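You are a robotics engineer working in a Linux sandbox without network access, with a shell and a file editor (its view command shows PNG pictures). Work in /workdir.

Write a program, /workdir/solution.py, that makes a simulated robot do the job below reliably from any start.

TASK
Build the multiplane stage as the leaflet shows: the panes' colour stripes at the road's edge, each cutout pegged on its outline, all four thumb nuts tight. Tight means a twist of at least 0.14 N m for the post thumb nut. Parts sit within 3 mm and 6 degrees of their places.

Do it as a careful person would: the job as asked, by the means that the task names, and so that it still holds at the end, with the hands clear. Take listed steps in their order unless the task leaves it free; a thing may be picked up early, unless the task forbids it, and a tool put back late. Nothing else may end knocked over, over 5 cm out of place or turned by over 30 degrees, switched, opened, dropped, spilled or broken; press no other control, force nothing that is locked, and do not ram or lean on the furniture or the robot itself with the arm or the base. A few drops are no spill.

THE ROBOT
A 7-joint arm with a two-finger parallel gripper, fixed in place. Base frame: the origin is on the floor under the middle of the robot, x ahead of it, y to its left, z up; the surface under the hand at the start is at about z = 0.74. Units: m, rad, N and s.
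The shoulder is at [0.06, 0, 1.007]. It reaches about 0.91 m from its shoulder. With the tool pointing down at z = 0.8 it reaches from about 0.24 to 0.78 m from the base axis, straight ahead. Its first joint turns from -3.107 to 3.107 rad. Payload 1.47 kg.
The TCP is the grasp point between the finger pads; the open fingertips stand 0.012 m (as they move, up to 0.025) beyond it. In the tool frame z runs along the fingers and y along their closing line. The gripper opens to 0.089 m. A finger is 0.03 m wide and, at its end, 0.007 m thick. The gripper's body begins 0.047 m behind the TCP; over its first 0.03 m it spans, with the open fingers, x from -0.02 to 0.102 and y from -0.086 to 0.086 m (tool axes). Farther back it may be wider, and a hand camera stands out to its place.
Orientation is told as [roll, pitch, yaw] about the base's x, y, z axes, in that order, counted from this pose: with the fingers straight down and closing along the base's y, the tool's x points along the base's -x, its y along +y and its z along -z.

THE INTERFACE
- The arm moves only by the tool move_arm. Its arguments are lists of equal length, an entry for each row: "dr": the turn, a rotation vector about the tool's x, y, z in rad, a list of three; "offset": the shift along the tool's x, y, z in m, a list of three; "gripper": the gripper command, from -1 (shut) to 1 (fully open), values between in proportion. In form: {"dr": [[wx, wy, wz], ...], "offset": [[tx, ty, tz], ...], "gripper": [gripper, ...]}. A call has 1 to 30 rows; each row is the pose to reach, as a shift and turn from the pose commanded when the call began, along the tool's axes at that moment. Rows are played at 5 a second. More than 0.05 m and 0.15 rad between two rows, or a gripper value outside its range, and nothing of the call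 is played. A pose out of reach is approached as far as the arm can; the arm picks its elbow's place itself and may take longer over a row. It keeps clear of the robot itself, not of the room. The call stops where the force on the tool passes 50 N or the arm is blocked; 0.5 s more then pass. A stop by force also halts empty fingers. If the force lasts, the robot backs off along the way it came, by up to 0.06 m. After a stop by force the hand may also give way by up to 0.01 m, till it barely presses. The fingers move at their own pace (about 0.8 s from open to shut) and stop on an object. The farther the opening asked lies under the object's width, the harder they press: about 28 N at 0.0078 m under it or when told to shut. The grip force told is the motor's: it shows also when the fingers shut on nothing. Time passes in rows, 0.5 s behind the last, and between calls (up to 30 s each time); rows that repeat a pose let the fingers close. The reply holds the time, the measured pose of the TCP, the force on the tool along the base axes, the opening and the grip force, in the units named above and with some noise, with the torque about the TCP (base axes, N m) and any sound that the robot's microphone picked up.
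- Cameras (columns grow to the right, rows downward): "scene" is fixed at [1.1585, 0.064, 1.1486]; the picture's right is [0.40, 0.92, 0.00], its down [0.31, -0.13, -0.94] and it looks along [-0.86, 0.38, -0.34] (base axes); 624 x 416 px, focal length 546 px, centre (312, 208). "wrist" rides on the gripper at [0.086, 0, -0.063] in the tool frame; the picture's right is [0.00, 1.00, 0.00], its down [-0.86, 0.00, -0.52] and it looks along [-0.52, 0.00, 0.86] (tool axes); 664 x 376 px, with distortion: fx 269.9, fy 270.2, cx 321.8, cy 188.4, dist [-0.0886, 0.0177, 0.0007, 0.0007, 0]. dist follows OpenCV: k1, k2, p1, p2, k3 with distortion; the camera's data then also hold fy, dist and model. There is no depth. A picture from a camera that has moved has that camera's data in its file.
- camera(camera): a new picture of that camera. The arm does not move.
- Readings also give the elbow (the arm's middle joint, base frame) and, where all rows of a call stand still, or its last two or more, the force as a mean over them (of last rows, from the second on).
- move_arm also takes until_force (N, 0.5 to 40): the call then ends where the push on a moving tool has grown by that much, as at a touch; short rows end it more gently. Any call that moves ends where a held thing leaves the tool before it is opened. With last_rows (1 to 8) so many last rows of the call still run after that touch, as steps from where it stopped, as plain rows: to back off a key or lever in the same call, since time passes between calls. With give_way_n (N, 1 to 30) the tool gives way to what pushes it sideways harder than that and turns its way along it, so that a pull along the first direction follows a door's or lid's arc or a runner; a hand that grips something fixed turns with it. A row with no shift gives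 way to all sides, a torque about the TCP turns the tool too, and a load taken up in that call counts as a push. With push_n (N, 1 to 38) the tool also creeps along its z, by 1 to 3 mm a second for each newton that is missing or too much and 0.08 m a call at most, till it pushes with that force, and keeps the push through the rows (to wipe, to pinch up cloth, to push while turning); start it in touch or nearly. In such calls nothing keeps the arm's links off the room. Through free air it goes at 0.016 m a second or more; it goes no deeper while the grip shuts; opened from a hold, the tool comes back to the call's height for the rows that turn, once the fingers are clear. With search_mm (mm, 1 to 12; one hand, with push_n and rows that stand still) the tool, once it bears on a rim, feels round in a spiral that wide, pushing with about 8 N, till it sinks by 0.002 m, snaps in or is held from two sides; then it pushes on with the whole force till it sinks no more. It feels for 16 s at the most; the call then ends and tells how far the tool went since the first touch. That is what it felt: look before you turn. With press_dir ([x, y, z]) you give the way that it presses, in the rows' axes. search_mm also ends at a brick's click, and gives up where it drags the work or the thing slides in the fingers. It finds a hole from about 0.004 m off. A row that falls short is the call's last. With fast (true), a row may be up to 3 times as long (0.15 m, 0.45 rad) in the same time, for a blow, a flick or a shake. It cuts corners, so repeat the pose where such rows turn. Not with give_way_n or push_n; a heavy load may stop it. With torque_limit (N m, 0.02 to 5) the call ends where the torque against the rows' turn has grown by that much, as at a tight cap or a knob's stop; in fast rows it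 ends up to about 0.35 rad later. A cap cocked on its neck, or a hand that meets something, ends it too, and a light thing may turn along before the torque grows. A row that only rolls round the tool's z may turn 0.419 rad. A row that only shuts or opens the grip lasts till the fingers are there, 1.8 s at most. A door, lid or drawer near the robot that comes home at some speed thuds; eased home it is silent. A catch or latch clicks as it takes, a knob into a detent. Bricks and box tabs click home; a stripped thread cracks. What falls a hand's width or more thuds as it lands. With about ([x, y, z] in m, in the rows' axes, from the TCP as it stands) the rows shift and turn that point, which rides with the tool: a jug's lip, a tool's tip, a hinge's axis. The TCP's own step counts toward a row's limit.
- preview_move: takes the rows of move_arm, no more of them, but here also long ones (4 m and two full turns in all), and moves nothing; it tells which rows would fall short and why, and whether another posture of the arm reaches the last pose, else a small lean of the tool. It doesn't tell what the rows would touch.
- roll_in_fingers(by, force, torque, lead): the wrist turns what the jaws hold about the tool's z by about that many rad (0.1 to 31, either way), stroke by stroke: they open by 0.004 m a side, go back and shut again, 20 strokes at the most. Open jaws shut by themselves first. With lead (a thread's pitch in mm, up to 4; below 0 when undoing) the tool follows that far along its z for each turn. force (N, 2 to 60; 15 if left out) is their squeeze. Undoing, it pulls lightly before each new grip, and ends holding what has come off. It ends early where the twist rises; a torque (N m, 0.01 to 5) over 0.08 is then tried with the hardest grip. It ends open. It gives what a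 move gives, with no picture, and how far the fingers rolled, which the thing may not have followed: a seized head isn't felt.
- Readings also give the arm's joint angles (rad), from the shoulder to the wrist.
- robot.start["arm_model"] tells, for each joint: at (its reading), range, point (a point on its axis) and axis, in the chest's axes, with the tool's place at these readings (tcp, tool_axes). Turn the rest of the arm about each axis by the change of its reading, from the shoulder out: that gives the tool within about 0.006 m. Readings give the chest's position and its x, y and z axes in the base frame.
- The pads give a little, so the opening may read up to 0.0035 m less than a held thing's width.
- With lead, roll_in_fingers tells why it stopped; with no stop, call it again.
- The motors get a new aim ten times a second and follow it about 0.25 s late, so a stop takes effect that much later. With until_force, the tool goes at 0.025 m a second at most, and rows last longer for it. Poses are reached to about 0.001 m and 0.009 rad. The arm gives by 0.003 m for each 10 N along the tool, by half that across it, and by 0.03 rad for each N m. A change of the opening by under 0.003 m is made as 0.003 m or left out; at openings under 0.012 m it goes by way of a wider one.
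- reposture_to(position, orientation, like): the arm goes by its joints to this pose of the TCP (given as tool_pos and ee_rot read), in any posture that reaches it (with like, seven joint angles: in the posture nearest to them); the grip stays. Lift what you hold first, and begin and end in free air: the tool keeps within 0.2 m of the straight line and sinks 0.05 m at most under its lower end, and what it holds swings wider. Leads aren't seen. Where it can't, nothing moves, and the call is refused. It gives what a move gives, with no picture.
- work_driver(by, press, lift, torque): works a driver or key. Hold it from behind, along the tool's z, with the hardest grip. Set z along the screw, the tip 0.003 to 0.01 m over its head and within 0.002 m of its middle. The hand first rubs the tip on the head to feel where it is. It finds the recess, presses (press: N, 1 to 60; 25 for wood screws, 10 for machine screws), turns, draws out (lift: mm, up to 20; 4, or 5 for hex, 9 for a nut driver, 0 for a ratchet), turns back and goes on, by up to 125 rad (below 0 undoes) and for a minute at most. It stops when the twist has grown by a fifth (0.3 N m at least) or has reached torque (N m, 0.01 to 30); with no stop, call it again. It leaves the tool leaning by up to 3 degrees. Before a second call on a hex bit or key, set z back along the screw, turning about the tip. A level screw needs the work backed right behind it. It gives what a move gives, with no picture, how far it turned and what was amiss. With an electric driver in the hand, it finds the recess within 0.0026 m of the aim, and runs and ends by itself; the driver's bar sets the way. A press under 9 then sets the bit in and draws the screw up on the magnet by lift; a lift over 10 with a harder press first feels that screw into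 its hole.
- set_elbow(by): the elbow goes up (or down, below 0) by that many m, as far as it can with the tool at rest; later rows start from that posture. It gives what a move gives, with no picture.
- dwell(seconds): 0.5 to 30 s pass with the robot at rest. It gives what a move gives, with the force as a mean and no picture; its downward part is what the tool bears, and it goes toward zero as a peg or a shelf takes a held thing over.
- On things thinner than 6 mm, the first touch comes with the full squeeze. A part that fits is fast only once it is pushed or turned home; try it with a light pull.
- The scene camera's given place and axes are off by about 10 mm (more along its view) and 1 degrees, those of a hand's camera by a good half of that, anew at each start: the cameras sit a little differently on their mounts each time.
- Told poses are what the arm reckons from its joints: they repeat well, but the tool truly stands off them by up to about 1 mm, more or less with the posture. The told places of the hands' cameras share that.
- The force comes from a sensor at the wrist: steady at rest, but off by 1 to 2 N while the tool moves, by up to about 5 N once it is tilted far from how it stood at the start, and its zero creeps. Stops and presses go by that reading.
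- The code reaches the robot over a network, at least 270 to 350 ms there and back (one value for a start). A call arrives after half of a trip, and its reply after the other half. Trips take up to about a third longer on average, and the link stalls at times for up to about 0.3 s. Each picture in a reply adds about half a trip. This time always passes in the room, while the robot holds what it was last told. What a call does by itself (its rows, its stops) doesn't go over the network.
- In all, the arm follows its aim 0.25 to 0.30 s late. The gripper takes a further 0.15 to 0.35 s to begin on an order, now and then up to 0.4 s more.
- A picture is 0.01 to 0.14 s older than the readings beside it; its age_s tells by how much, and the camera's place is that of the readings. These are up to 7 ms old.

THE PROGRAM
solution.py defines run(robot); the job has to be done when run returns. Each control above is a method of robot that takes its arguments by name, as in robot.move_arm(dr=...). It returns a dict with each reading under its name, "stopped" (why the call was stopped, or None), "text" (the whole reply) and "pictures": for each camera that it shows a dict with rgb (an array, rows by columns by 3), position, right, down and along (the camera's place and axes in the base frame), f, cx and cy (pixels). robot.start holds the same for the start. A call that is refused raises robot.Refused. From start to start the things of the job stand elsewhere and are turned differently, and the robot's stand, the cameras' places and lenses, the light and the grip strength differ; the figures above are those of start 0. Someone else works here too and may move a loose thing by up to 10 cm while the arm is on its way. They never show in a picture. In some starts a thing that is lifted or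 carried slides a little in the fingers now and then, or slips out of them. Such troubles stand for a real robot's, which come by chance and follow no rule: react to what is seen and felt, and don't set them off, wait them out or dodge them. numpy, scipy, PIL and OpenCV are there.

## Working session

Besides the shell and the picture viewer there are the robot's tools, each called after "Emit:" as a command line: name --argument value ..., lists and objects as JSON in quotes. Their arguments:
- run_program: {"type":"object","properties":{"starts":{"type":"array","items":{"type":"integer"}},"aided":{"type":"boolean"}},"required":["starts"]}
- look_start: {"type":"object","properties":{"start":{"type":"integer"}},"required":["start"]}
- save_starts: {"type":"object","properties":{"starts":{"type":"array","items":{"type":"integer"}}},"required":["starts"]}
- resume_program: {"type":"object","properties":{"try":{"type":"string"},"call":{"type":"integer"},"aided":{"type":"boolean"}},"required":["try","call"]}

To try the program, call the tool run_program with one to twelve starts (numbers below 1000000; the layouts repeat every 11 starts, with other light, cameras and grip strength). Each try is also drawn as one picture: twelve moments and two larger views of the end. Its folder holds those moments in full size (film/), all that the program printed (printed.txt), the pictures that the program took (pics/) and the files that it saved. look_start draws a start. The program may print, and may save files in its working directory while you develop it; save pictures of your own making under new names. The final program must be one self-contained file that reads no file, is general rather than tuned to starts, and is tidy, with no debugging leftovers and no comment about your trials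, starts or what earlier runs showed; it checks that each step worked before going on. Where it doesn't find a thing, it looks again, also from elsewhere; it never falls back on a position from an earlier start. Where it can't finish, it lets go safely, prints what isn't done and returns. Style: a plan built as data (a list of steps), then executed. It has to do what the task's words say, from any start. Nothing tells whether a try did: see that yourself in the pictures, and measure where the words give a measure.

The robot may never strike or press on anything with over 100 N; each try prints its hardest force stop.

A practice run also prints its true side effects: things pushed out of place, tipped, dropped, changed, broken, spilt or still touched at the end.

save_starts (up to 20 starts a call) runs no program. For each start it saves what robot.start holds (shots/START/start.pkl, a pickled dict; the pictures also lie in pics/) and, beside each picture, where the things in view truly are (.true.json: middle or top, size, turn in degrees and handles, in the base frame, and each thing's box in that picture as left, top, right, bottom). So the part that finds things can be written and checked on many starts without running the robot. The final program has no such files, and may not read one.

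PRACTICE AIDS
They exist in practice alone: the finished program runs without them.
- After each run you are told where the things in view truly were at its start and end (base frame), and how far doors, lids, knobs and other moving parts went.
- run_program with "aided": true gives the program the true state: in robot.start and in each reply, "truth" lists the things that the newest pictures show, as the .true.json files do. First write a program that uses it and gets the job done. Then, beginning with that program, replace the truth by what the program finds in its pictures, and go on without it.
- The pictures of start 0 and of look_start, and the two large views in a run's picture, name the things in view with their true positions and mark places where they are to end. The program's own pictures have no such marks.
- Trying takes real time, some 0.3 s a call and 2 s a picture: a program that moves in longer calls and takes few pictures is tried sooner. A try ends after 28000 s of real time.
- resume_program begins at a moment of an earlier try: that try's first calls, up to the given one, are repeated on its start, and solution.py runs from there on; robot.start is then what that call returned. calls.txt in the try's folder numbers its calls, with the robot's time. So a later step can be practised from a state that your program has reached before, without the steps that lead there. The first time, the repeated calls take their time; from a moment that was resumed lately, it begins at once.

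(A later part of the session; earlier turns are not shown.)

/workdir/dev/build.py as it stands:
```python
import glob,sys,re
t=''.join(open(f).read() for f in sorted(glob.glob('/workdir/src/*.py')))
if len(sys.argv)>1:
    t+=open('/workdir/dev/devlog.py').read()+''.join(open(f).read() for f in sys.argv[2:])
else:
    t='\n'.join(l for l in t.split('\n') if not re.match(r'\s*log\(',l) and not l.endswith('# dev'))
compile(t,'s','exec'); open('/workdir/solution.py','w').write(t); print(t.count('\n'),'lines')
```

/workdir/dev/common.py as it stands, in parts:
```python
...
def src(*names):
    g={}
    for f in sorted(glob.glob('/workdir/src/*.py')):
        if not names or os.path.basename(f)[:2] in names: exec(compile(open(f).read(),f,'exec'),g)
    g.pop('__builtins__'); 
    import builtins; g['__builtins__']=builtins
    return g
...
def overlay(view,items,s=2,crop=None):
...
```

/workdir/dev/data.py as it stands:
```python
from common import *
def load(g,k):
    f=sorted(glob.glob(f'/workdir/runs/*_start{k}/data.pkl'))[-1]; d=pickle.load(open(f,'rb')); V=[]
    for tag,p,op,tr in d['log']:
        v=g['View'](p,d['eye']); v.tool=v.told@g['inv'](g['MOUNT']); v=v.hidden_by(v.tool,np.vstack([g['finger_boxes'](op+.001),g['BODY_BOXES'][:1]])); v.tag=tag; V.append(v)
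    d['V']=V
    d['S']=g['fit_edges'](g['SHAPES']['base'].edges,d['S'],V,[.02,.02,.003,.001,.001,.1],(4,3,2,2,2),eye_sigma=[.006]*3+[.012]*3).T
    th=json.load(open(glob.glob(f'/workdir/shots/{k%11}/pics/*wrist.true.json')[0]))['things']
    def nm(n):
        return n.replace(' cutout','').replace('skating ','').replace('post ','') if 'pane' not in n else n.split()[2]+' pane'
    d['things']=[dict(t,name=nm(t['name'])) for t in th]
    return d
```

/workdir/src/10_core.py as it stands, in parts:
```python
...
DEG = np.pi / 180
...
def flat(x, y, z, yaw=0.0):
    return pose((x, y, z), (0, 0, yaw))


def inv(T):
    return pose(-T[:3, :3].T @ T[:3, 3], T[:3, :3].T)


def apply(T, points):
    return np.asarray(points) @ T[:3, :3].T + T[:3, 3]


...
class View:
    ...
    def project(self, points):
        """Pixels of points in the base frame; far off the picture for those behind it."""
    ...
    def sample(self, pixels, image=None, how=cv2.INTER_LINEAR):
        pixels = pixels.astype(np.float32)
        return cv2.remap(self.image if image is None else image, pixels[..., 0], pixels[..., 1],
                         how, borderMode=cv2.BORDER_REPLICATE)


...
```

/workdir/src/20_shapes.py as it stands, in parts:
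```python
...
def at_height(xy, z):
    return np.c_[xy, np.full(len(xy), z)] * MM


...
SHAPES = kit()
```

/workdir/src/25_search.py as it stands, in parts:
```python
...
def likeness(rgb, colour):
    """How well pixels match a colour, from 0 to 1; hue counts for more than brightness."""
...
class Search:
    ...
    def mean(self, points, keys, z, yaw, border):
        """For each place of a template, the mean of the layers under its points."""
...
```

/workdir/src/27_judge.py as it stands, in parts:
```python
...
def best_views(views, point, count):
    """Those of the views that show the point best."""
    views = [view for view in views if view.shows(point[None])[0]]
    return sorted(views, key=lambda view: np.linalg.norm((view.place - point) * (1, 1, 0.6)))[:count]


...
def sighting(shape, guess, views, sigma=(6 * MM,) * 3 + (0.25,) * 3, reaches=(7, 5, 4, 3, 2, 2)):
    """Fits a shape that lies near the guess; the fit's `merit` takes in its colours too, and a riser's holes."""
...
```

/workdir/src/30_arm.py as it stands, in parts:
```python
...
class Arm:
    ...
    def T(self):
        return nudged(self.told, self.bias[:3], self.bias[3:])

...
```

```bash
cd /workdir; cat src/70_build*
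```

```text
# ---------------------------------------------------------------- building

HOVER = 3 * MM
TIGHT, TWIST, PITCH, LEAST_TURN, SWEEP, SWING, STROKES = 0.14, 0.22, 1.0 * MM, 27.0, 0.031, 2.3, 14
ATTEMPTS, FETCHES = 10, 7


def guide_points(shape):
    """The holes or pegs by which a part finds its seat."""
    if shape.kind == "cutout":
        return np.c_[shape.pegs * MM, np.full(2, -shape.height)]
    xs, ys = {"pane": (POST_X, POST_Y), "riser": (0, POST_Y), "nut": (0, 0)}[shape.kind]
    return np.array([(x * MM, y * MM, -shape.height) for x in (-xs, xs) for y in (-ys, ys)])


def probes(shape):
    """Offsets from its seat at which to offer a part, till it goes in."""
    turns = [flat(0, 0, 0, turn * DEG) for turn in (12, -12, 24, -24) if shape.hides_pegs]
    return [np.eye(4)] * 2 + turns + [flat(*xy, 0) for xy in circle(0, 0, 1.4 * MM, count=6)[[0, 3, 1, 4, 2, 5]]]


def is_in_seat(shape, T, seat):
    """Whether a part at T sits in a seat; a nut may still be on its way down the thread."""
    error, folds = difference(T, seat), 0 if shape.hides_pegs else shape.folds
    if shape.kind == "nut":
        return np.hypot(*error[:2]) < 2.7 * MM and -2 * MM < error[2] < 9 * MM and tilt_of(T) < 0.2
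    return np.linalg.norm(error[:3]) < 2.7 * MM and tilt_of(T) < 4 * DEG and abs(wrap(folds * (yaw_of(T) - yaw_of(seat)))) <= folds * 5 * DEG


class Builder(Scout):
    """Carries out the steps of the plan."""

    def __init__(self, robot):
        super().__init__(robot)
        self.remaining, self.grip, self.turned = list(PLAN), None, 0.0

    # ---- taking and letting go

    def reach_for(self, part, grip):
        """Brings the open fingers round a part, looking at it twice on the way in; returns the grip as it then is."""
        arm, name, views = self.arm, part.shape.name, []
        arm.width = min(FULL_OPENING, grip.opening)
        self.travel(self.aloft(nudged(grip.tool, STANDOFF * grip.way_in + 0.05 * grip.lift), grip.lift))
        for standoff in (STANDOFF, 0.025):
            views.append(arm.look())
            self.refit(part, views)
            grip = grip_for(grip.way, part.T)
            if Site(self.world, part, part.T, UNDER_WAY).taking(grip) == np.inf:
                raise Rethink(f"the {name} lies otherwise than it seemed")
            self.go(nudged(grip.tool, standoff * grip.way_in), step=0.025)
        if arm.slide(grip.tool[:3, 3] - arm.aim[:3, 3], 4, 4 * MM):
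            short = (arm.T[:3, 3] - grip.tool[:3, 3]) @ grip.way_in
            log("approach stopped", short * 1000)
            self.go(nudged(arm.aim, (MM if short < 1.5 * MM else STANDOFF) * grip.way_in), step=0.02)
            if short >= 1.5 * MM:
                self.lose(part, "has something in the way of the fingers")
        return grip

    def take(self, part, grip):
        """Picks a part up and sees how it sits in the fingers."""
        arm = self.arm
        log("TAKE", part.shape.name, inv(self.world.stage) @ part.T, grip)
        self.world.failures.append((part.T[:3, 3], grip.way))
        grip = self.reach_for(part, grip)
        miss = inv(arm.T) @ grip.tool
        arm.set_opening(0)
        log("gripped", arm.opening, grip.width, difference(miss, np.eye(4)) * 1000)
        if not -4.5 * MM < arm.opening - grip.width < 3 * MM:
            arm.set_opening(min(FULL_OPENING, max(grip.opening, arm.opening + 4 * MM)))
            self.go(nudged(arm.aim, STANDOFF * grip.way_in), step=0.02)
            self.lose(part, "was not gripped as meant")
        self.gripped = [nudged(miss @ hold, (0, -miss[1, 3], 0)) for hold in grip.holds]
        self.held, self.hold, self.grip = part, self.gripped[0], grip
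        self.go(raised(arm.aim, 6 * MM), step=3 * MM)
        self.rise(grip.lift)
        self.refit_hold(arm.look(), askew=bool(grip.way.skew or grip.way.roll))

    def let_go(self):
        """Opens the fingers a little and draws them away upwards."""
        arm, part = self.arm, self.held
        part.T = arm.T @ self.hold
        arm.set_opening(min(FULL_OPENING, arm.opening + MM + RELEASE_GAP))
        self.held = None
        self.go(nudged(arm.aim, 0.02 * upward(arm.aim)), step=5 * MM)
        self.rise()

    def lower(self, by, force, step):
        """Lowers the load till it bears on something; tells whether it does."""
        arm = self.arm
        bottom = arm.aim[2, 3] - by
        while arm.aim[2, 3] > bottom + 0.5 * MM:
            before = arm.T[2, 3]
            stopped = arm.slide((0, 0, bottom - arm.aim[2, 3]), force, step)
            log("lower", stopped, (arm.T[2, 3] - bottom) * 1000, np.array(arm.reading["ft_force"]), arm.reading["ft_torque"])
            self.check_load(stopped and "left the tool" in arm.reading["text"])
            if not stopped or before - arm.T[2, 3] < 0.5 * MM:
                return stopped
        return False

    def put_down(self, T, insist=False):
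        """Sets the load down at a pose on the table; tells whether it did. Unless it insists, it
        gives up a place where the load meets something too soon."""
        arm = self.arm
        log("PUT DOWN", inv(self.world.stage) @ T)
        self.travel(raised(T, 0.035) @ inv(self.hold))
        self.refit_hold(arm.look())
        self.go(raised(T, 0.03) @ inv(self.hold), step=0.01)
        self.lower(0.022, 3, 5 * MM) or self.lower(0.013, 2, 1.5 * MM)
        height = (arm.T @ self.hold)[2, 3] - T[2, 3]
        log("put down at", height * 1000)
        if height > 7 * MM and not insist:
            return False
        self.go(raised(arm.aim, 0.5 * MM))
        self.let_go()
        return True

    # ---- moving a part to where it can be taken better

    def outlook(self, part):
        """The step in which a part will be built in, and the world as it will be by then."""
        index = [step.part for step in self.remaining].index(part.shape.name)
        return self.remaining[index], self.world.after(self.remaining[:index])

    def fetch(self, part):
        """Moves a part to a place from which it can be taken to its seat, or turns it nearer to face up."""
        grip = choose_grip(self.world, part)[1]
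        if not grip:
            return self.make_room(part)
        place = choose_rest(self.world, part, grip, grip.holds[0], *self.outlook(part))
        if place is None:
            self.world.failures.append((part.T[:3, 3], grip.way))
            raise Rethink(f"there's no place to set the {part.shape.name} down")
        self.take(part, grip)
        self.set_aside(place)

    def set_aside(self, place=None):
        """Sets the load down at the place or, if that won't do, at another, and sees how it has come to lie."""
        world, part = self.world, self.held
        for last_try in (False, False, False, True):
            if place is None or Site(world, part, place, UNDER_WAY).lowering(place @ inv(self.hold), self.grip.width, 0) == np.inf:
                place = choose_rest(world, part, self.grip, self.hold, *self.outlook(part))
            place = part.T if place is None else place
            with suppress(Rethink):
                self.put_down(place, insist=last_try)
            if not self.held:
                return self.review(part)
            world.block(place, part.shape)
            place = None
        raise Trouble(f"there's no place to set the {part.shape.name} down")

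    def review(self, part):
        """Sees how a part that was just let go has come to lie. A disc that was let go tipped and
        stands level has its pegs across the axis that it was tipped about."""
        shape, released = part.shape, resting(part.shape, part.T)
        fit = self.inspect(shape, landed(shape, released), part)
        if not fit:
            self.lose(part, "isn't where it was set down")
        part.T = self.world.settled(shape, fit.T)
        if shape.hides_pegs:
            stands_level = tilt_of(part.T) < 0.2 and abs(tilt_of(released) - DISC_TIP) < 0.1
            if stands_level:
                part.T = flat(*part.T[:3, 3], yaw_of(released) + np.pi / 2)
            part.pegs_known = stands_level or 0.2 < tilt_of(part.T) < FALLEN

    def make_room(self, part):
        """Moves away the nearest of the loose things that hem a part in."""
        near = cKDTree(part.points)
        gaps = {other: near.query(other.points)[0].min() for other in self.world.loose if other is not part and other.shape.kind != "pane"}
        for other in sorted(gaps, key=gaps.get):
            if gaps[other] < 0.05 and choose_grip(self.world, other)[1]:
                return self.fetch(other)
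        raise Trouble(f"there's no way to grip the {part.shape.name}")

    def clear_the_way(self):
        """Fetches the parts for later steps that lie on others, or that the growing stage would keep the hand from."""
        world = self.world
        for part in world.loose:
            step, later = self.outlook(part)
            if step is not self.remaining[0] and part.shape.kind != "pane":
                hemmed_in = np.linalg.norm(part.T[:2, 3] - world.stage[:2, 3]) < 0.2 and not choose_grip(later, part, step, limit=EASY)[1]
                if (hemmed_in or world.is_perched(part)) and choose_grip(world, part)[1]:
                    self.fetch(part)

    # ---- seating

    def support(self, step, view):
        """The stage's frame as the step's part finds it: a cutout goes by the pane that it stands on."""
        self.follow_stage(view)
        if SHAPES[step.part].kind != "cutout":
            return self.world.stage
        pane = [part for part in self.world.built if part.shape.kind == "pane"][-1]
        over = [part for part in self.world.built if part.seat[2, 3] > pane.seat[2, 3]]
        fit = fit_edges(pane.shape.edges, pane.T, [self.masked(view, over)], (MM, MM, 0.3 * MM, 0.002, 0.002, 0.01), (4, 3, 2, 2))
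        log("pane", fit.score, difference(fit.T, pane.T) * 1000)
        return raised(fit.T, -pane.seat[2, 3])

    def insert(self, step):
        """Lowers the load into its seat, feeling round for it if need be; returns the seat."""
        arm, part, world = self.arm, self.held, self.world
        shape, entry, width = part.shape, entry_of(step), arm.opening
        site = Site(world, part, world.stage @ seat_of(step), UNDER_WAY)
        cost, yaw = site.seating(self.hold, width, entry)
        if cost == np.inf:
            raise Rethink(f"the {shape.name} can't be seated as it is held")
        seat = seat_of(step) @ flat(0, 0, 0, yaw)
        log("INSERT", step, cost)
        self.travel(raised(world.stage @ seat, entry + 0.012) @ inv(self.hold))
        for probe in probes(shape):
            view = arm.look()
            self.refit_hold(view)
            goal = self.support(step, view) @ seat @ probe
            if Site(world, part, goal, UNDER_WAY).lowering(goal @ inv(self.hold), width, entry) == np.inf:
                log("probe skipped")
                continue
            hover = raised(goal, entry + HOVER) @ inv(self.hold)
            self.go(hover, step=0.01)
            error = arm.settle(hover, apply(self.hold, guide_points(shape)), 0.5 * MM if shape.kind == "nut" else 0.7 * MM, 4)
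            log("settled", error * 1000)
            if self.press_home(shape, goal, entry):
                return seat
            self.go(raised(hover, 3 * MM), step=0.01)
        raise Trouble(f"the {shape.name} would not go into its seat")

    def press_home(self, shape, goal, entry):
        """Lowers the load from just over its entry; tells whether it got down to the goal."""
        def height():
            return (self.arm.T @ self.hold)[2, 3] - goal[2, 3]

        if shape.kind == "nut":
            return self.lower(HOVER + 4 * MM, 2, MM)
        self.lower(HOVER + 7 * MM, 1.5 if shape.kind == "pane" else 2, MM)
        log("entered", (height() - entry) * 1000)
        if height() > entry - 2.5 * MM:
            return False
        if height() > 7 * MM:
            self.lower(height() - 4 * MM, 5, 4 * MM)
        if height() > -0.5 * MM:
            self.lower(height() + 2.5 * MM, 4, 1.5 * MM)
        log("home", difference(self.arm.T @ self.hold, goal) * 1000)
        return height() < 2.2 * MM

    def screw_down(self, nut, seat):
        """Turns a nut that stands on its post, between the fingers, down till it is tight.
        The fingers sweep all round, so their tips stay over whatever stands near the post."""
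        arm, width = self.arm, 2 * NUT_RADIUS * MM
        around = self.world.obstacles(seat[:3, 3], nut)
        distance = np.linalg.norm(around[:, :2] - seat[:2, 3], axis=1)
        floor = around[(distance > 8 * MM) & (distance < SWEEP), 2].max() + 1.8 * MM + SWEEP * np.sin(tilt_of(arm.aim))
        tips = pose((*seat[:2, 3], max(floor, seat[2, 3] - 8 * MM) + PITCH), arm.aim[:3, :3])
        log("SCREW", (nut.T[2, 3] - seat[2, 3]) * 1000, (tips[2, 3] - seat[2, 3]) * 1000, tilt_of(arm.aim) / DEG)
        for _ in range(STROKES):
            arm.set_opening(0)
            state("shut", arm, tips)  # dev
            if abs(arm.opening - width) > 4 * MM:
                arm.set_opening(width + 0.012)
                self.lose(nut, "has left its post")
            self.turned += arm.roll_to(SWING, PITCH, torque_limit=TWIST)
            state("rolled", arm, tips)  # dev
            twist = arm.twist
            arm.set_opening(width + 8 * MM)
            state("opened", arm, tips)  # dev
            twist -= arm.twist
            log("stroke", self.turned, twist)
            if twist >= 1.2 * TIGHT:
                break
            arm.roll_to(-SWING)
            tool = tips @ flat(0, 0, -tip_reach(width), yaw_of(inv(tips) @ arm.T))
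            self.go(raised(tool, 2 * MM), tool, step=0.01)
        else:
            self.lose(nut, "doesn't get tight")
        if self.turned < LEAST_TURN:
            self.lose(nut, "sticks on its thread")

    def check_seat(self, part, seat):
        """Draws the hand away, and counts the part as built in if it is seen in its seat."""
        world, shape = self.world, part.shape
        self.rise()
        view = self.masked(self.arm.look(), [other for other in world.built if other.seat[2, 3] >= seat[2, 3] - MM])
        fit = sighting(shape, world.stage @ seat, [view], (1.5 * MM, 1.5 * MM, 0.7 * MM, 0.01, 0.01, 0.04), (5, 4, 3, 2, 2))
        log("seated?", shape.name, fit.merit, fit.score, difference(inv(world.stage) @ fit.T, seat) * 1000)
        if fit.merit < DOUBTFUL and fit.score < CLEAR or not is_in_seat(shape, fit.T, world.stage @ seat):
            self.lose(part, "isn't seen in its seat")
        self.build_in(part, fit.T, seat)

    def build_in(self, part, T, seat):
        seen = inv(self.world.stage) @ T
        part.seat = flat(*seen[:2, 3], seat[2, 3], yaw_of(seen))
        self.world.move_stage(self.world.stage)

    def finish(self, part, step):
        """Ends a step whose part was found in its seat: a nut there is never lifted, only tightened."""
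        world = self.world
        log("FINISH", step)
        if part.shape.kind != "nut":
            return self.build_in(part, part.T, seat_of(step))
        grip = choose_grip(world, part, step)[1]
        if not grip:
            raise Trouble("the thumb nut on its post can't be reached")
        self.arm.width = grip.width + 0.012
        self.travel(raised(grip.tool, 0.03))
        self.follow_stage(self.arm.look())
        seat = world.stage @ seat_of(step)
        self.go(nudged(grip.tool, (seat[:3, 3] - part.T[:3, 3]) * (1, 1, 0)), step=0.01)
        self.screw_down(part, seat)
        self.check_seat(part, seat_of(step))

    def bring(self, part, grip, step):
        """Takes a part to its seat and leaves it there; a nut is tightened."""
        arm = self.arm
        self.take(part, grip)
        seat = self.insert(step)
        if part.shape.kind == "nut":
            part.T, self.turned = arm.T @ self.hold, 0.0
            self.held = None
            self.screw_down(part, self.world.stage @ seat)
        else:
            self.let_go()
        self.check_seat(part, seat)

    # ---- steps

    def install(self, step):
        """Brings a part to its seat, by way of better places and postures if need be."""
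        world = self.world
        for fetched in range(FETCHES):
            parts = [part for part in world.loose if part.shape.name == step.part]
            if not parts:
                raise Trouble(f"no {step.part} was found")
            for part in parts:
                if is_in_seat(part.shape, part.T, world.stage @ seat_of(step)):
                    return self.finish(part, step)
            parts = [part for part in parts if world.is_perched(part)] or parts
            (cost, grip), part = min(((choose_grip(world, part, step, limit=12), part) for part in parts), key=lambda choice: choice[0][0])
            log("STEP", step, cost)
            if grip and part.pegs_known and (cost < EASY or fetched or not choose_grip(world, part, limit=cost - 4)[1]):
                return self.bring(part, grip, step)
            self.fetch(part)
        raise Trouble(f"the {step.part} can't be taken to its seat")

    def carry_out(self, step):
        """Does a step. After any trouble it frees the hand, takes stock and tries again."""
        trouble, self.turned = None, 0.0
        for _ in range(ATTEMPTS):
            try:
                if self.held:
                    self.set_aside()
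                if trouble and not isinstance(trouble, Rethink):
                    self.rise()
                    self.arm.width = FULL_OPENING
                    self.survey()
                if trouble or len(self.remaining) == len(PLAN):
                    self.clear_the_way()
                self.install(step)
                return self.remaining.pop(0)
            except Trouble as new:
                trouble = new
                log("TROUBLE", new)
        raise trouble

    def withdraw(self):
        """Sets down what is still held and takes the hand clear."""
        try:
            if self.held:
                self.put_down(self.held.T, insist=True)
            self.rise()
            self.arm.width = FULL_OPENING
            self.go(drawn_in(raised(self.arm.aim, 0.06)))
        except Trouble as trouble:
            print(f"The hand could not be taken clear: {trouble}.")


def run(robot):
    builder = Builder(robot)
    dev_start(builder)  # dev
    try:
        builder.first_survey()
        for step in PLAN:
            builder.carry_out(step)
        print("The stage is built and its four nuts are tight.")
    except Trouble as trouble:
        print(f"Stopped, because {trouble}. Not done: {', '.join(step.part for step in builder.remaining)}.")
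    builder.withdraw()
    dev_end(builder)  # dev
```

```bash
cd /workdir; export OMP_NUM_THREADS=1; python dev/build.py dev; cd dev; cat t_sur.py; cat wa.py; cat mock.py; cat devlog.py; cat t_drop.py
```

```text
2204 lines
from data import *
import time
g=src('10','20','22','25','27','30'); globals().update(g)
Pt=namedtuple('Pt','shape T')
def centre(sh,T): return apply(T,(0,0,0.005 if sh.kind=='pane' else -sh.height/2))
for k in map(int,sys.argv[1:]):
    d=load(g,k); t=time.time(); V=[v for v in d['V'] if v.tag=='survey']
    frame=d['S']@flat(.04,-.07,0); se=Search(V,frame,(1.15,.6))
    ch=se.chart(.75); P=apply(inv(d['S']),ch.points); m=(abs(P[...,0])<.33)&(P[...,1]<.07)&(P[...,1]>-.2)&ch.shown
    mat=np.median(ch.colours[m],0); 
    for v in d['V']: v.image*=np.float32(334/mat.sum())
    se=Search(V,frame,(1.15,.6)); res={}; line=[]; taken=[]
    for name,sh in sorted(SHAPES.items(),key=lambda i:-i[1].radius):
        if name=='base': continue
        n={'riser':2,'nut':4}.get(sh.kind,1)
        gr=[MAT_Z+.008] if sh.kind=='pane' else [MAT_Z+MM,TABLE_Z+MM]
        tr=[t_ for t_ in d['things'] if t_['name']==name]; fs=[]
        for f in candidates(se,sh,sh.face_up,gr,lambda T: not overlaps(sh,T,taken)):
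            taken.append(Pt(sh,f.T)); t_=min(tr,key=lambda t_:np.linalg.norm(centre(sh,f.T)-t_['centre'])); e=np.linalg.norm(centre(sh,f.T)-t_['centre'])
            fs.append((f.merit,f.score,0,e,f.T,tilt_of(f.T)/DEG-t_['tilt'],wrap((yaw_of(f.T)-t_['yaw']*DEG)*sh.folds)/DEG/max(sh.folds,1)))
            if len(fs)==n: break
        res[name]=[resting(sh,f[4]) for f in fs]
        line.append(name[:2]+':'+','.join('%d'%(f[0]*100)+('' if sh.kind=='nut' or (f[3]<.0035 and abs(f[5])<4.5 and (abs(f[6])<4 or name=='sun')) else '!(%d,%d,%d)'%(f[3]*1000,f[5],f[6])) for i,f in enumerate(fs))+'?'*(n-len(fs)))
    print(k,round(time.time()-t),' '.join(line),flush=True)
    pickle.dump((res,mat),open(f'/workdir/tmp/sur{k}.pkl','wb'))
"""world_at(run,n,first): the world at picture n, ground from the 7 survey pictures that end at `last`"""
from pv import *
exec(open('devlog.py').read(),g); desc=g['_fmt']; g['log']=lambda *a:print('   ',*map(desc,a))
def survey_views(run,last,count=7):
    m=get(run,last+1)[1]; views=[]
    for n in range(last-count+1,last+1):
        v,mm=get(run,n); v.image=v.image/np.float32(mm['gain'])*np.float32(m['gain']); v.eye=m['eye']; views.append(v)
    return views
def world_at(run,n,last):
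    m=get(run,n)[1]; w=World(m['stage']); w.parts=[Part(SHAPES[a],T,s) for a,T,s in m['parts']]
    w.chart_ground(Search(survey_views(run,last),w.stage@WATCHED_MIDDLE,WATCHED_SIZE)); return w
"""mock.py layout seed slip : control flow on a kinematic robot with true perception"""
from data import *
import time,traceback
g=src(); exec(open('devlog.py').read(),g); globals().update(g); desc=g['_fmt']
L,seed,slip=int(sys.argv[1]),int(sys.argv[2]),float(sys.argv[3]); rng=np.random.default_rng(seed)
d=load(g,22+L); res,mat=pickle.load(open(f'/workdir/tmp/sur{22+L}.pkl','rb')); V=[v for v in d['V'] if v.tag=='survey']
for v in V: v.image*=np.float32(334/mat.sum())
W=World(d['S']); W.parts=[Part(SHAPES[n],T) for n,Ts in res.items() for T in Ts]; S=W.stage
W.chart_ground(Search(V,S@WATCHED_MIDDLE,WATCHED_SIZE)); del V,d
os.makedirs(f'/workdir/tmp/m{L}_{seed}',exist_ok=True); os.chdir(f'/workdir/tmp/m{L}_{seed}'); open('log.txt','w')
gt=cKDTree(W.ground[:,:2])
def ground(p): return W.ground[gt.query(p[:,:2])[1],2]
def sink(p): 
    pts=p.points; p.T=raised(p.T,-(pts[:,2]-ground(pts)).min())
def seat_near(p):
    for st in PLAN:
        if st.part==p.shape.name and np.linalg.norm((S@seat_of(st))[:2,3]-p.T[:2,3])<.003 and tilt_of(p.T)<.2: return S@seat_of(st)
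def floor_gap(p):
    s=seat_near(p)
    if s is not None: return p.T[2,3]-s[2,3]-(.006 if p.shape.kind=='nut' else 0)
    pts=p.points
    if p.shape.kind=='pane' and np.linalg.norm(p.T[:2,3]-S[:2,3])<.03: return pts[:,2].min()-S[2,3]-.088
    return (pts[:,2]-ground(pts)).min()
def settle(p):
    if seat_near(p) is not None or p.shape.kind=='pane': p.T=raised(p.T,-floor_gap(p)); return
    sh=p.shape; down=-p.T[2,:3]; t=tilt_of(p.T)/DEG
    if sh.kind=='riser': opts=[s*e for e in np.eye(3) for s in (1,-1)]
    elif sh.kind=='nut': opts=[-UP] if t<62 else [UP] if t>118 else [unit(down*(1,1,0))]
    else: opts=sh.face_up if t<76 else [UP] if t>104 else [unit(down*(1,1,0))]
    new=max(opts,key=lambda o:o@down); a=p.T[:3,:3]@new; m=sh.middle(p.T)
    T=pose(m,unit(np.cross(a,-UP)+1e-12)*np.arccos(np.clip(-a[2],-1,1)))@pose(-m)@p.T; p.T=T; sink(p)
def drop(p):
    sh=p.shape; xy=apply(inv(S),p.T[:3,3])[:2]
    for k in range(3000):
        q=xy+rng.normal(0,.02+k*3e-4,2)
        down={'pane':[-UP],'riser':[-UP]*2+slanted([90],[0]),'nut':[-UP]*7+[UP]+slanted([90],[0])*2,'cutout':sh.face_up[1:]*3+[UP]*3+slanted([90],[-90])}[sh.kind]
        p.T=S@flat(*q,0,rng.uniform(0,7))@sh.lying(down[rng.integers(len(down))]); sink(p); pts=p.points
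        oth=np.vstack([apply(S,SHAPES['base'].body)]+[o.points for o in W.besides(p)]+([W.ground[W.ground[:,2]>MAT_Z+MM]] if sh.kind!='pane' else []))
        if cKDTree(oth[:,:2]).query(pts[:,:2])[0].min()>.004 and -.25<q[1]<.09: break
    g['log']('MOCK DROP',sh.name,inv(S)@p.T); R.drops+=1
class Robot:
    class Refused(Exception): pass
    def __init__(s):
        s.T=pose((.0325,.4981,1.0158),FINGERS_DOWN); s.op=.0888; s.clock=0; s.held=None; s.fuse=None; s.drops=0; s.hits=Counter(); s.turn={}
        s.start=s.camera(); s.start['pictures']['scene']=s.start['pictures']['wrist']
    def reply(s,stop=None,text='',**k):
        return dict(clock=s.clock,tool_pos=list(s.T[:3,3]),ee_rot=list(Rotation.from_matrix(s.T[:3,:3]@FINGERS_DOWN).as_euler('xyz')),opening=s.op,ft_force=[0,0,0],ft_torque=[0,0,0],stopped=stop,text=text+(stop or ''),
                    **{'joint angles':[bearing(s.T[:3,3]-HAND_LENGTH*s.T[:3,2]),0,0,1.8,0,1.2,wrist_pose(s.T)[1]]},**k)
    def camera(s,camera=None):
        C=s.T@MOUNT; s.clock+=.5
        return s.reply(pictures={'wrist':dict(rgb=np.zeros((376,664,3),np.uint8),position=C[:3,3],right=C[:3,0],down=C[:3,1],along=C[:3,2],f=270.,cx=322,cy=188)})
    def dwell(s,seconds): return s.reply()
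    def grip(s,w):
        if s.held and w>s.op+MM: p=s.held[0]; s.held=None; settle(p)
        if w<s.op and not s.held:
            for p in W.parts:
                q=apply(inv(s.T),p.points); q=q[(np.abs(q[:,0])<.0165)&(np.abs(q[:,1])<s.op/2)&(q[:,2]<tip_reach(s.op)+.004)&(q[:,2]>-.02)]
                if p.shape.kind=='pane': q=apply(inv(s.T),p.points[apply(inv(p.T),p.points)[:,2]>.002]); q=q[np.abs(q).max(1)<.03]
                if len(q)>2 and np.ptp(q[:,1])>w:
                    s.op=R.expect()-.0015; s.held=(p,inv(s.T)@p.T); s.fuse=int(rng.integers(4,30)) if rng.random()<slip else None; return
        if not s.held: s.op=w
    def expect(s): return g['_B']['b'].world.failures[-1][1].grasp.width
    def move_arm(s,dr,offset,gripper,until_force=None):
        assert 1<=len(dr)<=30; T0=s.T; prev=T0; text=''; s.clock+=.9
        for r,o,gr in zip(dr,offset,gripper):
            T=T0@pose(o,r); e=difference(T,prev); prev=T; s.clock+=.2
            if np.linalg.norm(e[:3])>.0501 or np.linalg.norm(e[3:])>(.419 if np.hypot(*r[:2])+np.linalg.norm(o)<1e-6 else .1501): raise s.Refused(str(e))
            s.grip((gr+1)/2*FULL_OPENING)
            if wrist_pose(T)[0]<-.002: T=drawn_in(T,0); text='out of reach'
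            old=s.T; s.T=T
            if s.held:
                p=s.held[0]; p.T=T@s.held[1]; gap=floor_gap(p)
                if gap<-.0005 and T[2,3]<old[2,3]:
                    if not until_force: s.hits['ram '+p.shape.name]+=1; g['log']('MOCK RAM',p.shape.name,gap*1000); continue
                    s.T=raised(T,-gap); p.T=s.T@s.held[1]; return s.reply('touch')
                if s.fuse is not None and gap>.01:
                    s.fuse-=1
                    if s.fuse<0 and seat_near(p) is None: s.held=None; s.op=0; drop(p); return s.reply('the held thing left the tool')
            if lowest(T,hand_boxes(s.op))<.87:
                for name,pts in [('base',apply(S,SHAPES['base'].body)),('ground',W.ground[np.abs(W.ground[:,:2]-T[:2,3]).max(1)<.1])]+[(p.shape.name,p.points) for p in W.parts if not(s.held and s.held[0] is p) and np.linalg.norm(p.T[:3,3]-T[:3,3])<.3]:
                    if gap_to(T,hand_boxes(s.op+.002)+[[.0005],[-.0005]],pts)==0: s.hits[name]+=1; g['log']('MOCK HIT',name)
        return s.reply(None,text)
    def roll_in_fingers(s,by,force,torque,lead):
        p=min((p for p in W.parts if p.shape.kind=='nut'),key=lambda p:np.linalg.norm(p.T[:3,3]-s.T[:3,3])); s.held=None; s.op=.03; s.clock+=50
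        n=min(by,36-s.turn.get(p,0)); s.turn[p]=s.turn.get(p,0)+n; p.T=raised(p.T,-n/6000); s.T=raised(s.T,-n*lead/6283)
        return s.reply('the twist at the wrist rose to the torque asked for' if n<by else None,**{'fingers rolled':n})
R=Robot()
def fit(edges,T,views,sigma,reaches=(),prior=None,axes=None,eye_sigma=None):
    sh=[x for x in SHAPES.values() if x.edges is edges][0]; Ts=[S] if sh.kind=='base' else [p.T for p in W.parts if p.shape is sh]
    X=min(Ts,key=lambda X:np.linalg.norm(sh.middle(X)-sh.middle(T)))
    if np.linalg.norm(sh.middle(X)-sh.middle(T))>.02: return Fit(T,.1,200,0)
    eq=[X@flat(0,0,0,a) for a in ([0] if sh.folds==1 else [0,np.pi] if sh.kind=='riser' else [yaw_of(inv(X)@T)])]
    if sh.kind=='riser': eq+=[E@turned_over(sh.height/MM) for E in eq]
    return Fit(min(eq,key=lambda E:np.linalg.norm(difference(E,T)[3:])),.8,200,0)
def find(self,shape,down,ground,count):
    assert down.shape==(3,) and .7<ground<.9
    return [(.5,T) for T in ([S] if shape.kind=='base' else [p.T for p in W.parts if p.shape is shape and not(R.held and R.held[0] is p)]) if (np.abs(apply(inv(self.frame),T[:3,3])[:2])<np.array(self.size)/2).all() and .745<ground<.758 and down[2]<-.999]
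def chart_ground(w,search): w.ground,w.mat=W.ground,W.mat
class C:
    def __init__(s,*a): s.colours=np.ones((2,2,3))*111; s.shown=np.ones((2,2),bool)
g.update(fit_edges=fit,colour_match=lambda *a:.8,marks_seen=lambda *a:0.,Chart=C); Search.find=find; World.chart_ground=chart_ground
View.hidden_by=lambda s,T,b:s
g['dev_start']=lambda b:g['_B'].update(b=b)
print('L',L,'seed',seed,end=' ')
try: g['run'](R)
except Exception: traceback.print_exc(limit=-3)
print('   drops',R.drops,'hits',dict(R.hits),flush=True)


import pickle, time as _time
_B = {}
def _fmt(x):
    if isinstance(x, np.ndarray) and x.shape == (4, 4):
        return "<%.1f %.1f %.1f y%.1f t%.1f>" % (*(x[:3, 3] * 1000), yaw_of(x) / DEG, tilt_of(x) / DEG)
    if isinstance(x, np.ndarray):
        return "[" + " ".join("%.1f" % v for v in x) + "]"
    if isinstance(x, Grip):
        w = x.way
        return 'g%d,%d/%d f%d l%d d%.0f' % (w[0].point[0] * 1000, w[0].point[1] * 1000, w[0].angle / DEG if hasattr(w[0], 'angle') else 999 if w[0].axis[2] else np.arctan2(w[0].axis[1], w[0].axis[0]) / DEG + 1000, w.flip, round(w[2] / DEG), w[3] * 1000) + (' gap7' if w.gap < .01 else '') + ''.join(
            ' %s%d' % (n, round(v)) for n, v in (('sh', w.shift * 1000), ('sk', w.skew / DEG), ('ro', w.roll / DEG), ('lev', w.level)) if v) + ('' if x.lift is UP else ' axial') + (' vin' if x.way_in @ x.tool[:3, 2] > -0.999 else '')
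    if isinstance(x, (float, np.floating)):
        return "%.3g" % x
    if isinstance(x, Step):
        return "%s(%d,%d)" % x[:3]
    return str(x).replace("\n", " | ")
def log(*a):
    b = _B.get("b")
    with open("log.txt", "a") as f:
        print("%4d p%d" % (b.arm.reading["clock"] if b else 0, _B.get("n", 0)), *map(_fmt, a), file=f)
    if a[0] == "TROUBLE":
        _B.setdefault("t", []).append(str(a[1])[:60])
def dev_start(b):
    _B.update(b=b, n=1, meta=[])
    look, robot = b.arm.look, b.arm.robot
    class R:
        def __getattr__(s, k): return getattr(robot, k)
        def camera(s, **k):
            r = robot.camera(**k); _B.setdefault("truth", []).append(r.get("truth")); pickle.dump(_B["truth"], open("truth.pkl", "wb")); return r
    b.arm.robot = R()
    def counted():
        v = look(); _B["n"] += 1; w = b.world
        _B["meta"].append(dict(n=_B["n"], clock=b.arm.reading["clock"], eye=b.arm.eye.copy(), gain=b.arm.gain, opening=b.arm.opening, stage=w.stage, held=b.held and b.held.shape.name, hold=b.hold,
                               parts=[(p.shape.name, p.T, p.seat) for p in w.parts]))
        pickle.dump(_B["meta"], open("meta.pkl", "wb"))
        return v
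    b.arm.look = counted
def dev_end(b):
    print("t", round(b.arm.reading["clock"]), "cpu", round(_time.process_time()), "troubles", _B.get("t"))
def state(tag, arm, tips):
    r = arm.reading
    log("  ", tag, "q7", r["joint angles"][6], (apply(arm.T, (0, 0, tip_reach(0.0205))) - tips[:3, 3]) * 1000, "F", np.array(r["ft_force"]), "M", np.array(r["ft_torque"]) * 100, arm.opening * 1000, r["grasp_force"], r["stopped"])
from t_zoom import *
import time
def nm(n): return n.replace(' cutout','').replace('skating ','').replace('post ','') if 'pane' not in n else n.split()[2]+' pane'
out=[]
for s in map(int,sys.argv[1:]):
    V,C,m,th=survey(s); S=m['stage']; w=World(S); w.parts=[Part(SHAPES[n],T,seat) for n,T,seat in m['parts']]
    def masked(v):
        for p in w.built: v=v.hidden_by(p.T,p.shape.boxes)
        return v
    V=[masked(v) for v in V]; C=[masked(v) for v in C]
    se=Search(V[:7],S@WATCHED_MIDDLE,WATCHED_SIZE); w.chart_ground(se); new=[]
    for sh in sorted(w.missing,key=lambda x:-x.radius):
        t=time.time(); gr=w.grounds(sh,True); misses=[]
        free=lambda T: w.could_lie(sh,T,w.parts) and not overlaps(sh,T,misses)
        for f in candidates(se,sh,sh.downs,gr,free):
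            c=sh.middle(f.T); vs=best_views(V+C,c,4); size=2*sh.radius+.13
            g=scrutinise(Search(vs,flat(*c),(size,size)),sh,f.T,gr,lambda T:w.could_lie(sh,T,w.parts)) or f
            c2=sh.middle(g.T); tr=[x for x in th if nm(x['name'])==sh.name]
            x=min(tr,key=lambda x:np.linalg.norm(c2-x['centre'])) if tr else None
            print(s,sh.name[:6],'%.2f t%d ->'%(f.merit,tilt_of(f.T)/DEG),'%.2f m%.1f t%d'%(g.merit,marks_seen(sh,g.T,vs),tilt_of(g.T)/DEG),*np.round(apply(inv(S),c2)*1000).astype(int),
                  'true t%d e%.0f'%(x['tilt'],np.linalg.norm(c2-x['centre'])*1000) if x else '','%ds'%(time.time()-t),flush=True)
            if g.merit>.4: w.parts.append(Part(sh,resting(sh,g.T))); new.append(len(w.parts)-1)
            else: misses.append(Part(sh,f.T))
            if not w.missing[sh] or len(misses)==3: break
        else: print(s,sh.name,'NOT FOUND')
    w.chart_ground(se)
    pickle.dump(([(p.shape.name,p.T,p.seat) for p in w.parts],S,w.ground,w.mat.data,new),open(f'/workdir/tmp/drop{s}.pkl','wb'))
```

```bash
cd /workdir/dev; export OMP_NUM_THREADS=1; (timeout 550 python t_sur.py 22 23 24 25 26 27 > ../tmp/sur_a.txt 2>&1 &); timeout 550 python t_sur.py 28 29 30 31 32; sleep 20; cat ../tmp/sur_a.txt
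```

```text
28 28 bl:68 gr:53 pu:68 ta:86,87 me:78,78 lo:62,62 ca:78 ho:56 ra:89 cl:81 tr:65 su:67 th:64,66,64,58
29 6 bl:71 gr:67 pu:72 ta:86,80 me:90,88 lo:83,71 ca:78 ho:61 ra:86 cl:84 tr:75 su:64 th:68,65,71,65
30 6 bl:70 gr:66 pu:65 ta:94,75 me:86,83 lo:77,78 ca:87 ho:66 ra:88 cl:88 tr:66 su:87 th:73,67,62,70
31 10 bl:72 gr:62 pu:69 ta:96,81 me:82,83 lo:86,75 ca:83 ho:66 ra:85 cl:91 tr:72 su:79 th:75,71,69,71
32 7 bl:75 gr:65 pu:73 ta:95,91 me:96,93 lo:72,80 ca:79 ho:65 ra:89 cl:90 tr:76 su:81 th:70,69,67,71
22 7 bl:70 gr:66 pu:72 ta:98,102 me:89,89 lo:91,83 ca:86 ho:67 ra:87 cl:91 tr:72 su:83 th:70,72,68,73
23 13 bl:70 gr:62 pu:71 ta:84,75 me:86,84 lo:79,77 ca:70 ho:66 ra:66 cl:77 tr:56!(3,0,-22) su:79 th:60,67,59,54
24 6 bl:74 gr:67 pu:68 ta:99,96 me:96,90 lo:85,80 ca:83 ho:63 ra:85 cl:89 tr:77 su:76 th:71,63,71,70
25 31 bl:62 gr:58 pu:62 ta:78,73 me:73,71 lo:67,67 ca:73 ho:49 ra:76 cl:72 tr:70 su:68 th:55,55,55,54
26 6 bl:72 gr:65 pu:73 ta:95,85 me:93,96 lo:77,85 ca:83 ho:69 ra:90 cl:93 tr:78 su:70 th:67,74,73,73
27 7 bl:72 gr:55 pu:71 ta:88,86 me:82,90 lo:77,75 ca:78 ho:64 ra:85 cl:77 tr:72 su:76 th:63,61,58,58
```

```bash
cd /workdir/dev; export OMP_NUM_THREADS=1; cat pv.py; cat data.py; cat lg.sh; cat ed.py
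```

```text
"""pv.py run pics... : sheet of the program's pictures with the world overlaid (held part in magenta)."""
from common import *
g=src(); globals().update(g)
def run_dir(r): return sorted(glob.glob(f'/workdir/runs/*_start{r}' if '_' not in r else f'/workdir/runs/{r}'))[-1]
def get(r,n):
    d=run_dir(r); m=[x for x in pickle.load(open(d+'/meta.pkl','rb')) if x['n']==n][0]
    f=[f for f in sorted(glob.glob(d+'/pics/*wrist.png'),key=lambda f:int(os.path.basename(f).split('_')[0])) if not os.path.basename(f).startswith('000')][n-1]
    v=View(pic(f),m['eye']); v.image=v.image*np.float32(m['gain']); v.tool=v.told@inv(MOUNT)
    v=v.hidden_by(v.tool,np.vstack([finger_boxes(m['opening']+MM),BODY_BOXES[:1]]))
    return v,m
if __name__=='__main__':
    ims=[]; a=sys.argv[1:]; mode='full'
    for x in a:
        if x in('full','tcp','raw'): mode=x; continue
        r,n=x.split(':'); v,m=get(r,int(n))
        items=[(SHAPES[m['held']].edges,v.tool@m['hold'])] if m['held'] else [(SHAPES[n_].edges,T) for n_,T,s in m['parts']]
        if mode=='raw': im=np.clip(v.image,0,255).astype(np.uint8)[...,::-1].copy()
        elif mode=='full': im=overlay(v,items,1)
        else:
            im=overlay(v,items,3); c=(v.project(apply(v.tool,[(0,0,.028)]))[0]*3).astype(int); im=cv2.copyMakeBorder(im,300,300,300,300,0)[c[1]+100:c[1]+476,c[0]+134:c[0]+466].copy()
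        cv2.putText(im,x,(3,14),0,.5,(0,255,255),1); ims.append(im)
    per=1328//ims[0].shape[1]; ims+=[ims[0]*0]*(-len(ims)%min(per,len(ims)))
    cv2.imwrite('/workdir/tmp/a.png',np.vstack([np.hstack(ims[i:i+per]) for i in range(0,len(ims),per)]))
from common import *
def load(g,k):
    f=sorted(glob.glob(f'/workdir/runs/*_start{k}/data.pkl'))[-1]; d=pickle.load(open(f,'rb')); V=[]
    for tag,p,op,tr in d['log']:
        v=g['View'](p,d['eye']); v.tool=v.told@g['inv'](g['MOUNT']); v=v.hidden_by(v.tool,np.vstack([g['finger_boxes'](op+.001),g['BODY_BOXES'][:1]])); v.tag=tag; V.append(v)
    d['V']=V
    d['S']=g['fit_edges'](g['SHAPES']['base'].edges,d['S'],V,[.02,.02,.003,.001,.001,.1],(4,3,2,2,2),eye_sigma=[.006]*3+[.012]*3).T
    th=json.load(open(glob.glob(f'/workdir/shots/{k%11}/pics/*wrist.true.json')[0]))['things']
    def nm(n):
        return n.replace(' cutout','').replace('skating ','').replace('post ','') if 'pane' not in n else n.split()[2]+' pane'
    d['things']=[dict(t,name=nm(t['name'])) for t in th]
    return d
#!/bin/bash
# lg.sh run from to [pattern] : log lines between two clock times
awk -v a=$2 -v b=$3 '$1>=a && $1<=b' /workdir/runs/$1/log.txt | grep -E "${4:-.}" | grep -v " found " | sed -e 's/clock.*ft_force/F/; s/| chest position[^|]*| chest axes[^|]*//' | cut -c1-${W:-150}
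import glob
def sub(f,a,b):
    f=glob.glob(f'/workdir/src/{f}*')[0]; t=open(f).read(); assert t.count(a)==1,(f,a,t.count(a)); open(f,'w').write(t.replace(a,b))
def cut(f,a,z,b):
    """replace from a up to (not including) z"""
    f=glob.glob(f'/workdir/src/{f}*')[0]; t=open(f).read(); assert t.count(a)==1,(f,a,t.count(a)); i=t.index(a); j=t.index(z,i+1) if z else len(t); open(f,'w').write(t[:i]+b+t[j:])
```

```bash
cd /workdir/dev; export OMP_NUM_THREADS=1; cat > t_tree.py <<'E'
from data import *
g=src('10','20','22','25','27','30'); globals().update(g)
ims=[]
for k in map(int,sys.argv[1:]):
    d=load(g,k); res,mat=pickle.load(open(f'/workdir/tmp/sur{k}.pkl','rb')); V=[v for v in d['V'] if v.tag=='survey']
    for v in V: v.image*=np.float32(334/mat.sum())
    sh=SHAPES['tree']; T=res['tree'][0]; vs=best_views(V,T[:3,3],3)
    piv=flat(0,.007,0)
    print(k,[(a,round(sighting(sh,T@piv@flat(0,0,0,a*DEG)@inv(piv),vs).merit,2)) for a in range(-48,49,12)])
    for v in vs:
        im=overlay(v,[(sh.edges,T)],5); c=(v.project(T[None,:3,3])[0]*5).astype(int); im=cv2.copyMakeBorder(im,200,200,200,200,0)[c[1]+30:c[1]+370,c[0]+30:c[0]+370]; ims.append(im)
cv2.imwrite('/workdir/tmp/a.png',np.vstack([np.hstack(ims[i:i+3]) for i in range(0,len(ims),3)]))
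E
python t_tree.py 23 28
```

```text
23 [(-48, np.float64(0.55)), (-36, np.float64(0.54)), (-24, np.float64(0.55)), (-12, np.float64(0.56)), (0, np.float64(0.56)), (12, np.float64(0.56)), (24, np.float64(0.7)), (36, np.float64(0.7)), (48, np.float64(0.53))]
28 [(-48, np.float64(0.51)), (-36, np.float64(0.52)), (-24, np.float64(0.54)), (-12, np.float64(0.66)), (0, np.float64(0.66)), (12, np.float64(0.66)), (24, np.float64(0.55)), (36, np.float64(0.54)), (48, np.float64(0.53))]
```

View /workdir/tmp/a.png

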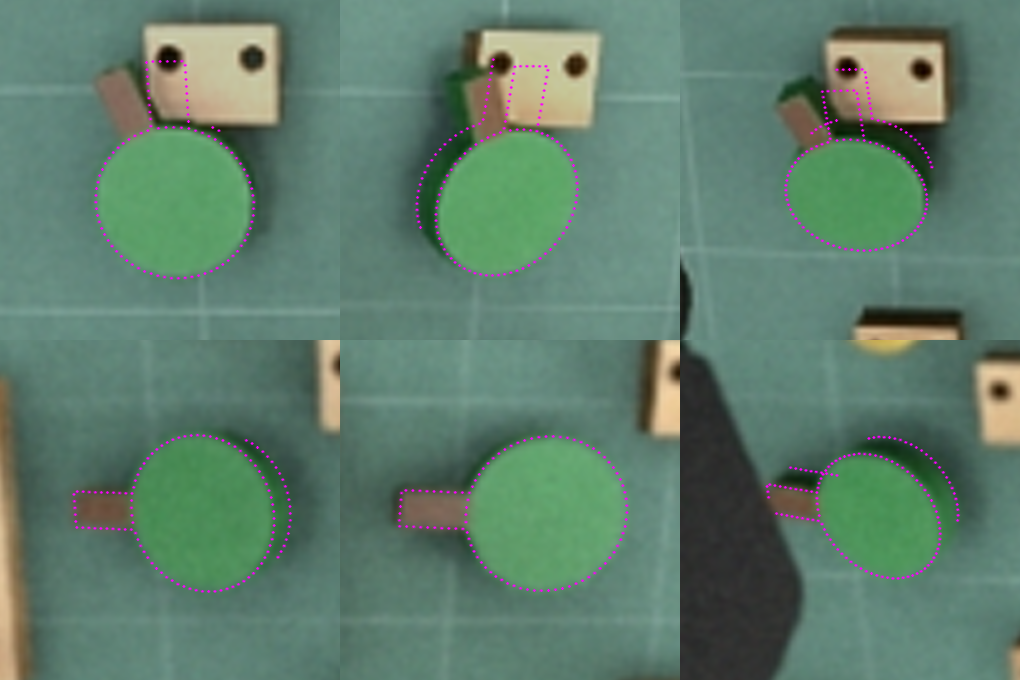

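```bash
cd /workdir/dev; export OMP_NUM_THREADS=1; cat > t_bark.py <<'E'
from data import *
g=src('10','20','22','25','27','30'); globals().update(g)
for k in (22,24,25,26,27,28,29,30,31,32):
    d=load(g,k); res,mat=pickle.load(open(f'/workdir/tmp/sur{k}.pkl','rb')); V=[v for v in d['V'] if v.tag=='survey']
    for v in V: v.image*=np.float32(334/mat.sum())
    T=res['tree'][0]; out=[]
    for v in best_views(V,T[:3,3],3):
        c=v.sample(v.project(apply(T,at_height(np.array([(0,-14.),(0,-17),(0,-20)]),0)))[None])[0]; out.append((c.mean(0).round().astype(int).tolist(),round(float(likeness(c,'brown').mean()),2)))
    print(k,out)
E
python t_bark.py
```

```text
22 [([126, 100, 87], 0.69), ([125, 91, 68], 0.83), ([129, 97, 78], 0.93)]
24 [([135, 108, 86], 0.89), ([132, 101, 73], 0.9), ([128, 99, 75], 0.91)]
25 [([139, 109, 88], 0.9), ([136, 106, 84], 0.93), ([121, 94, 72], 0.86)]
26 [([139, 107, 89], 0.9), ([133, 101, 80], 0.97), ([128, 94, 71], 0.89)]
27 [([120, 89, 68], 0.84), ([137, 98, 71], 0.81), ([126, 93, 63], 0.62)]
28 [([107, 81, 63], 0.67), ([125, 102, 87], 0.64), ([108, 83, 62], 0.68)]
29 [([142, 99, 72], 0.76), ([144, 107, 81], 0.98), ([137, 98, 75], 0.92)]
30 [([128, 98, 78], 0.92), ([139, 111, 94], 0.74), ([129, 93, 63], 0.59)]
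31 [([129, 103, 91], 0.6), ([137, 103, 79], 0.98), ([116, 89, 73], 0.78)]
32 [([139, 106, 84], 0.98), ([142, 107, 80], 0.97), ([131, 97, 73], 0.92)]
```

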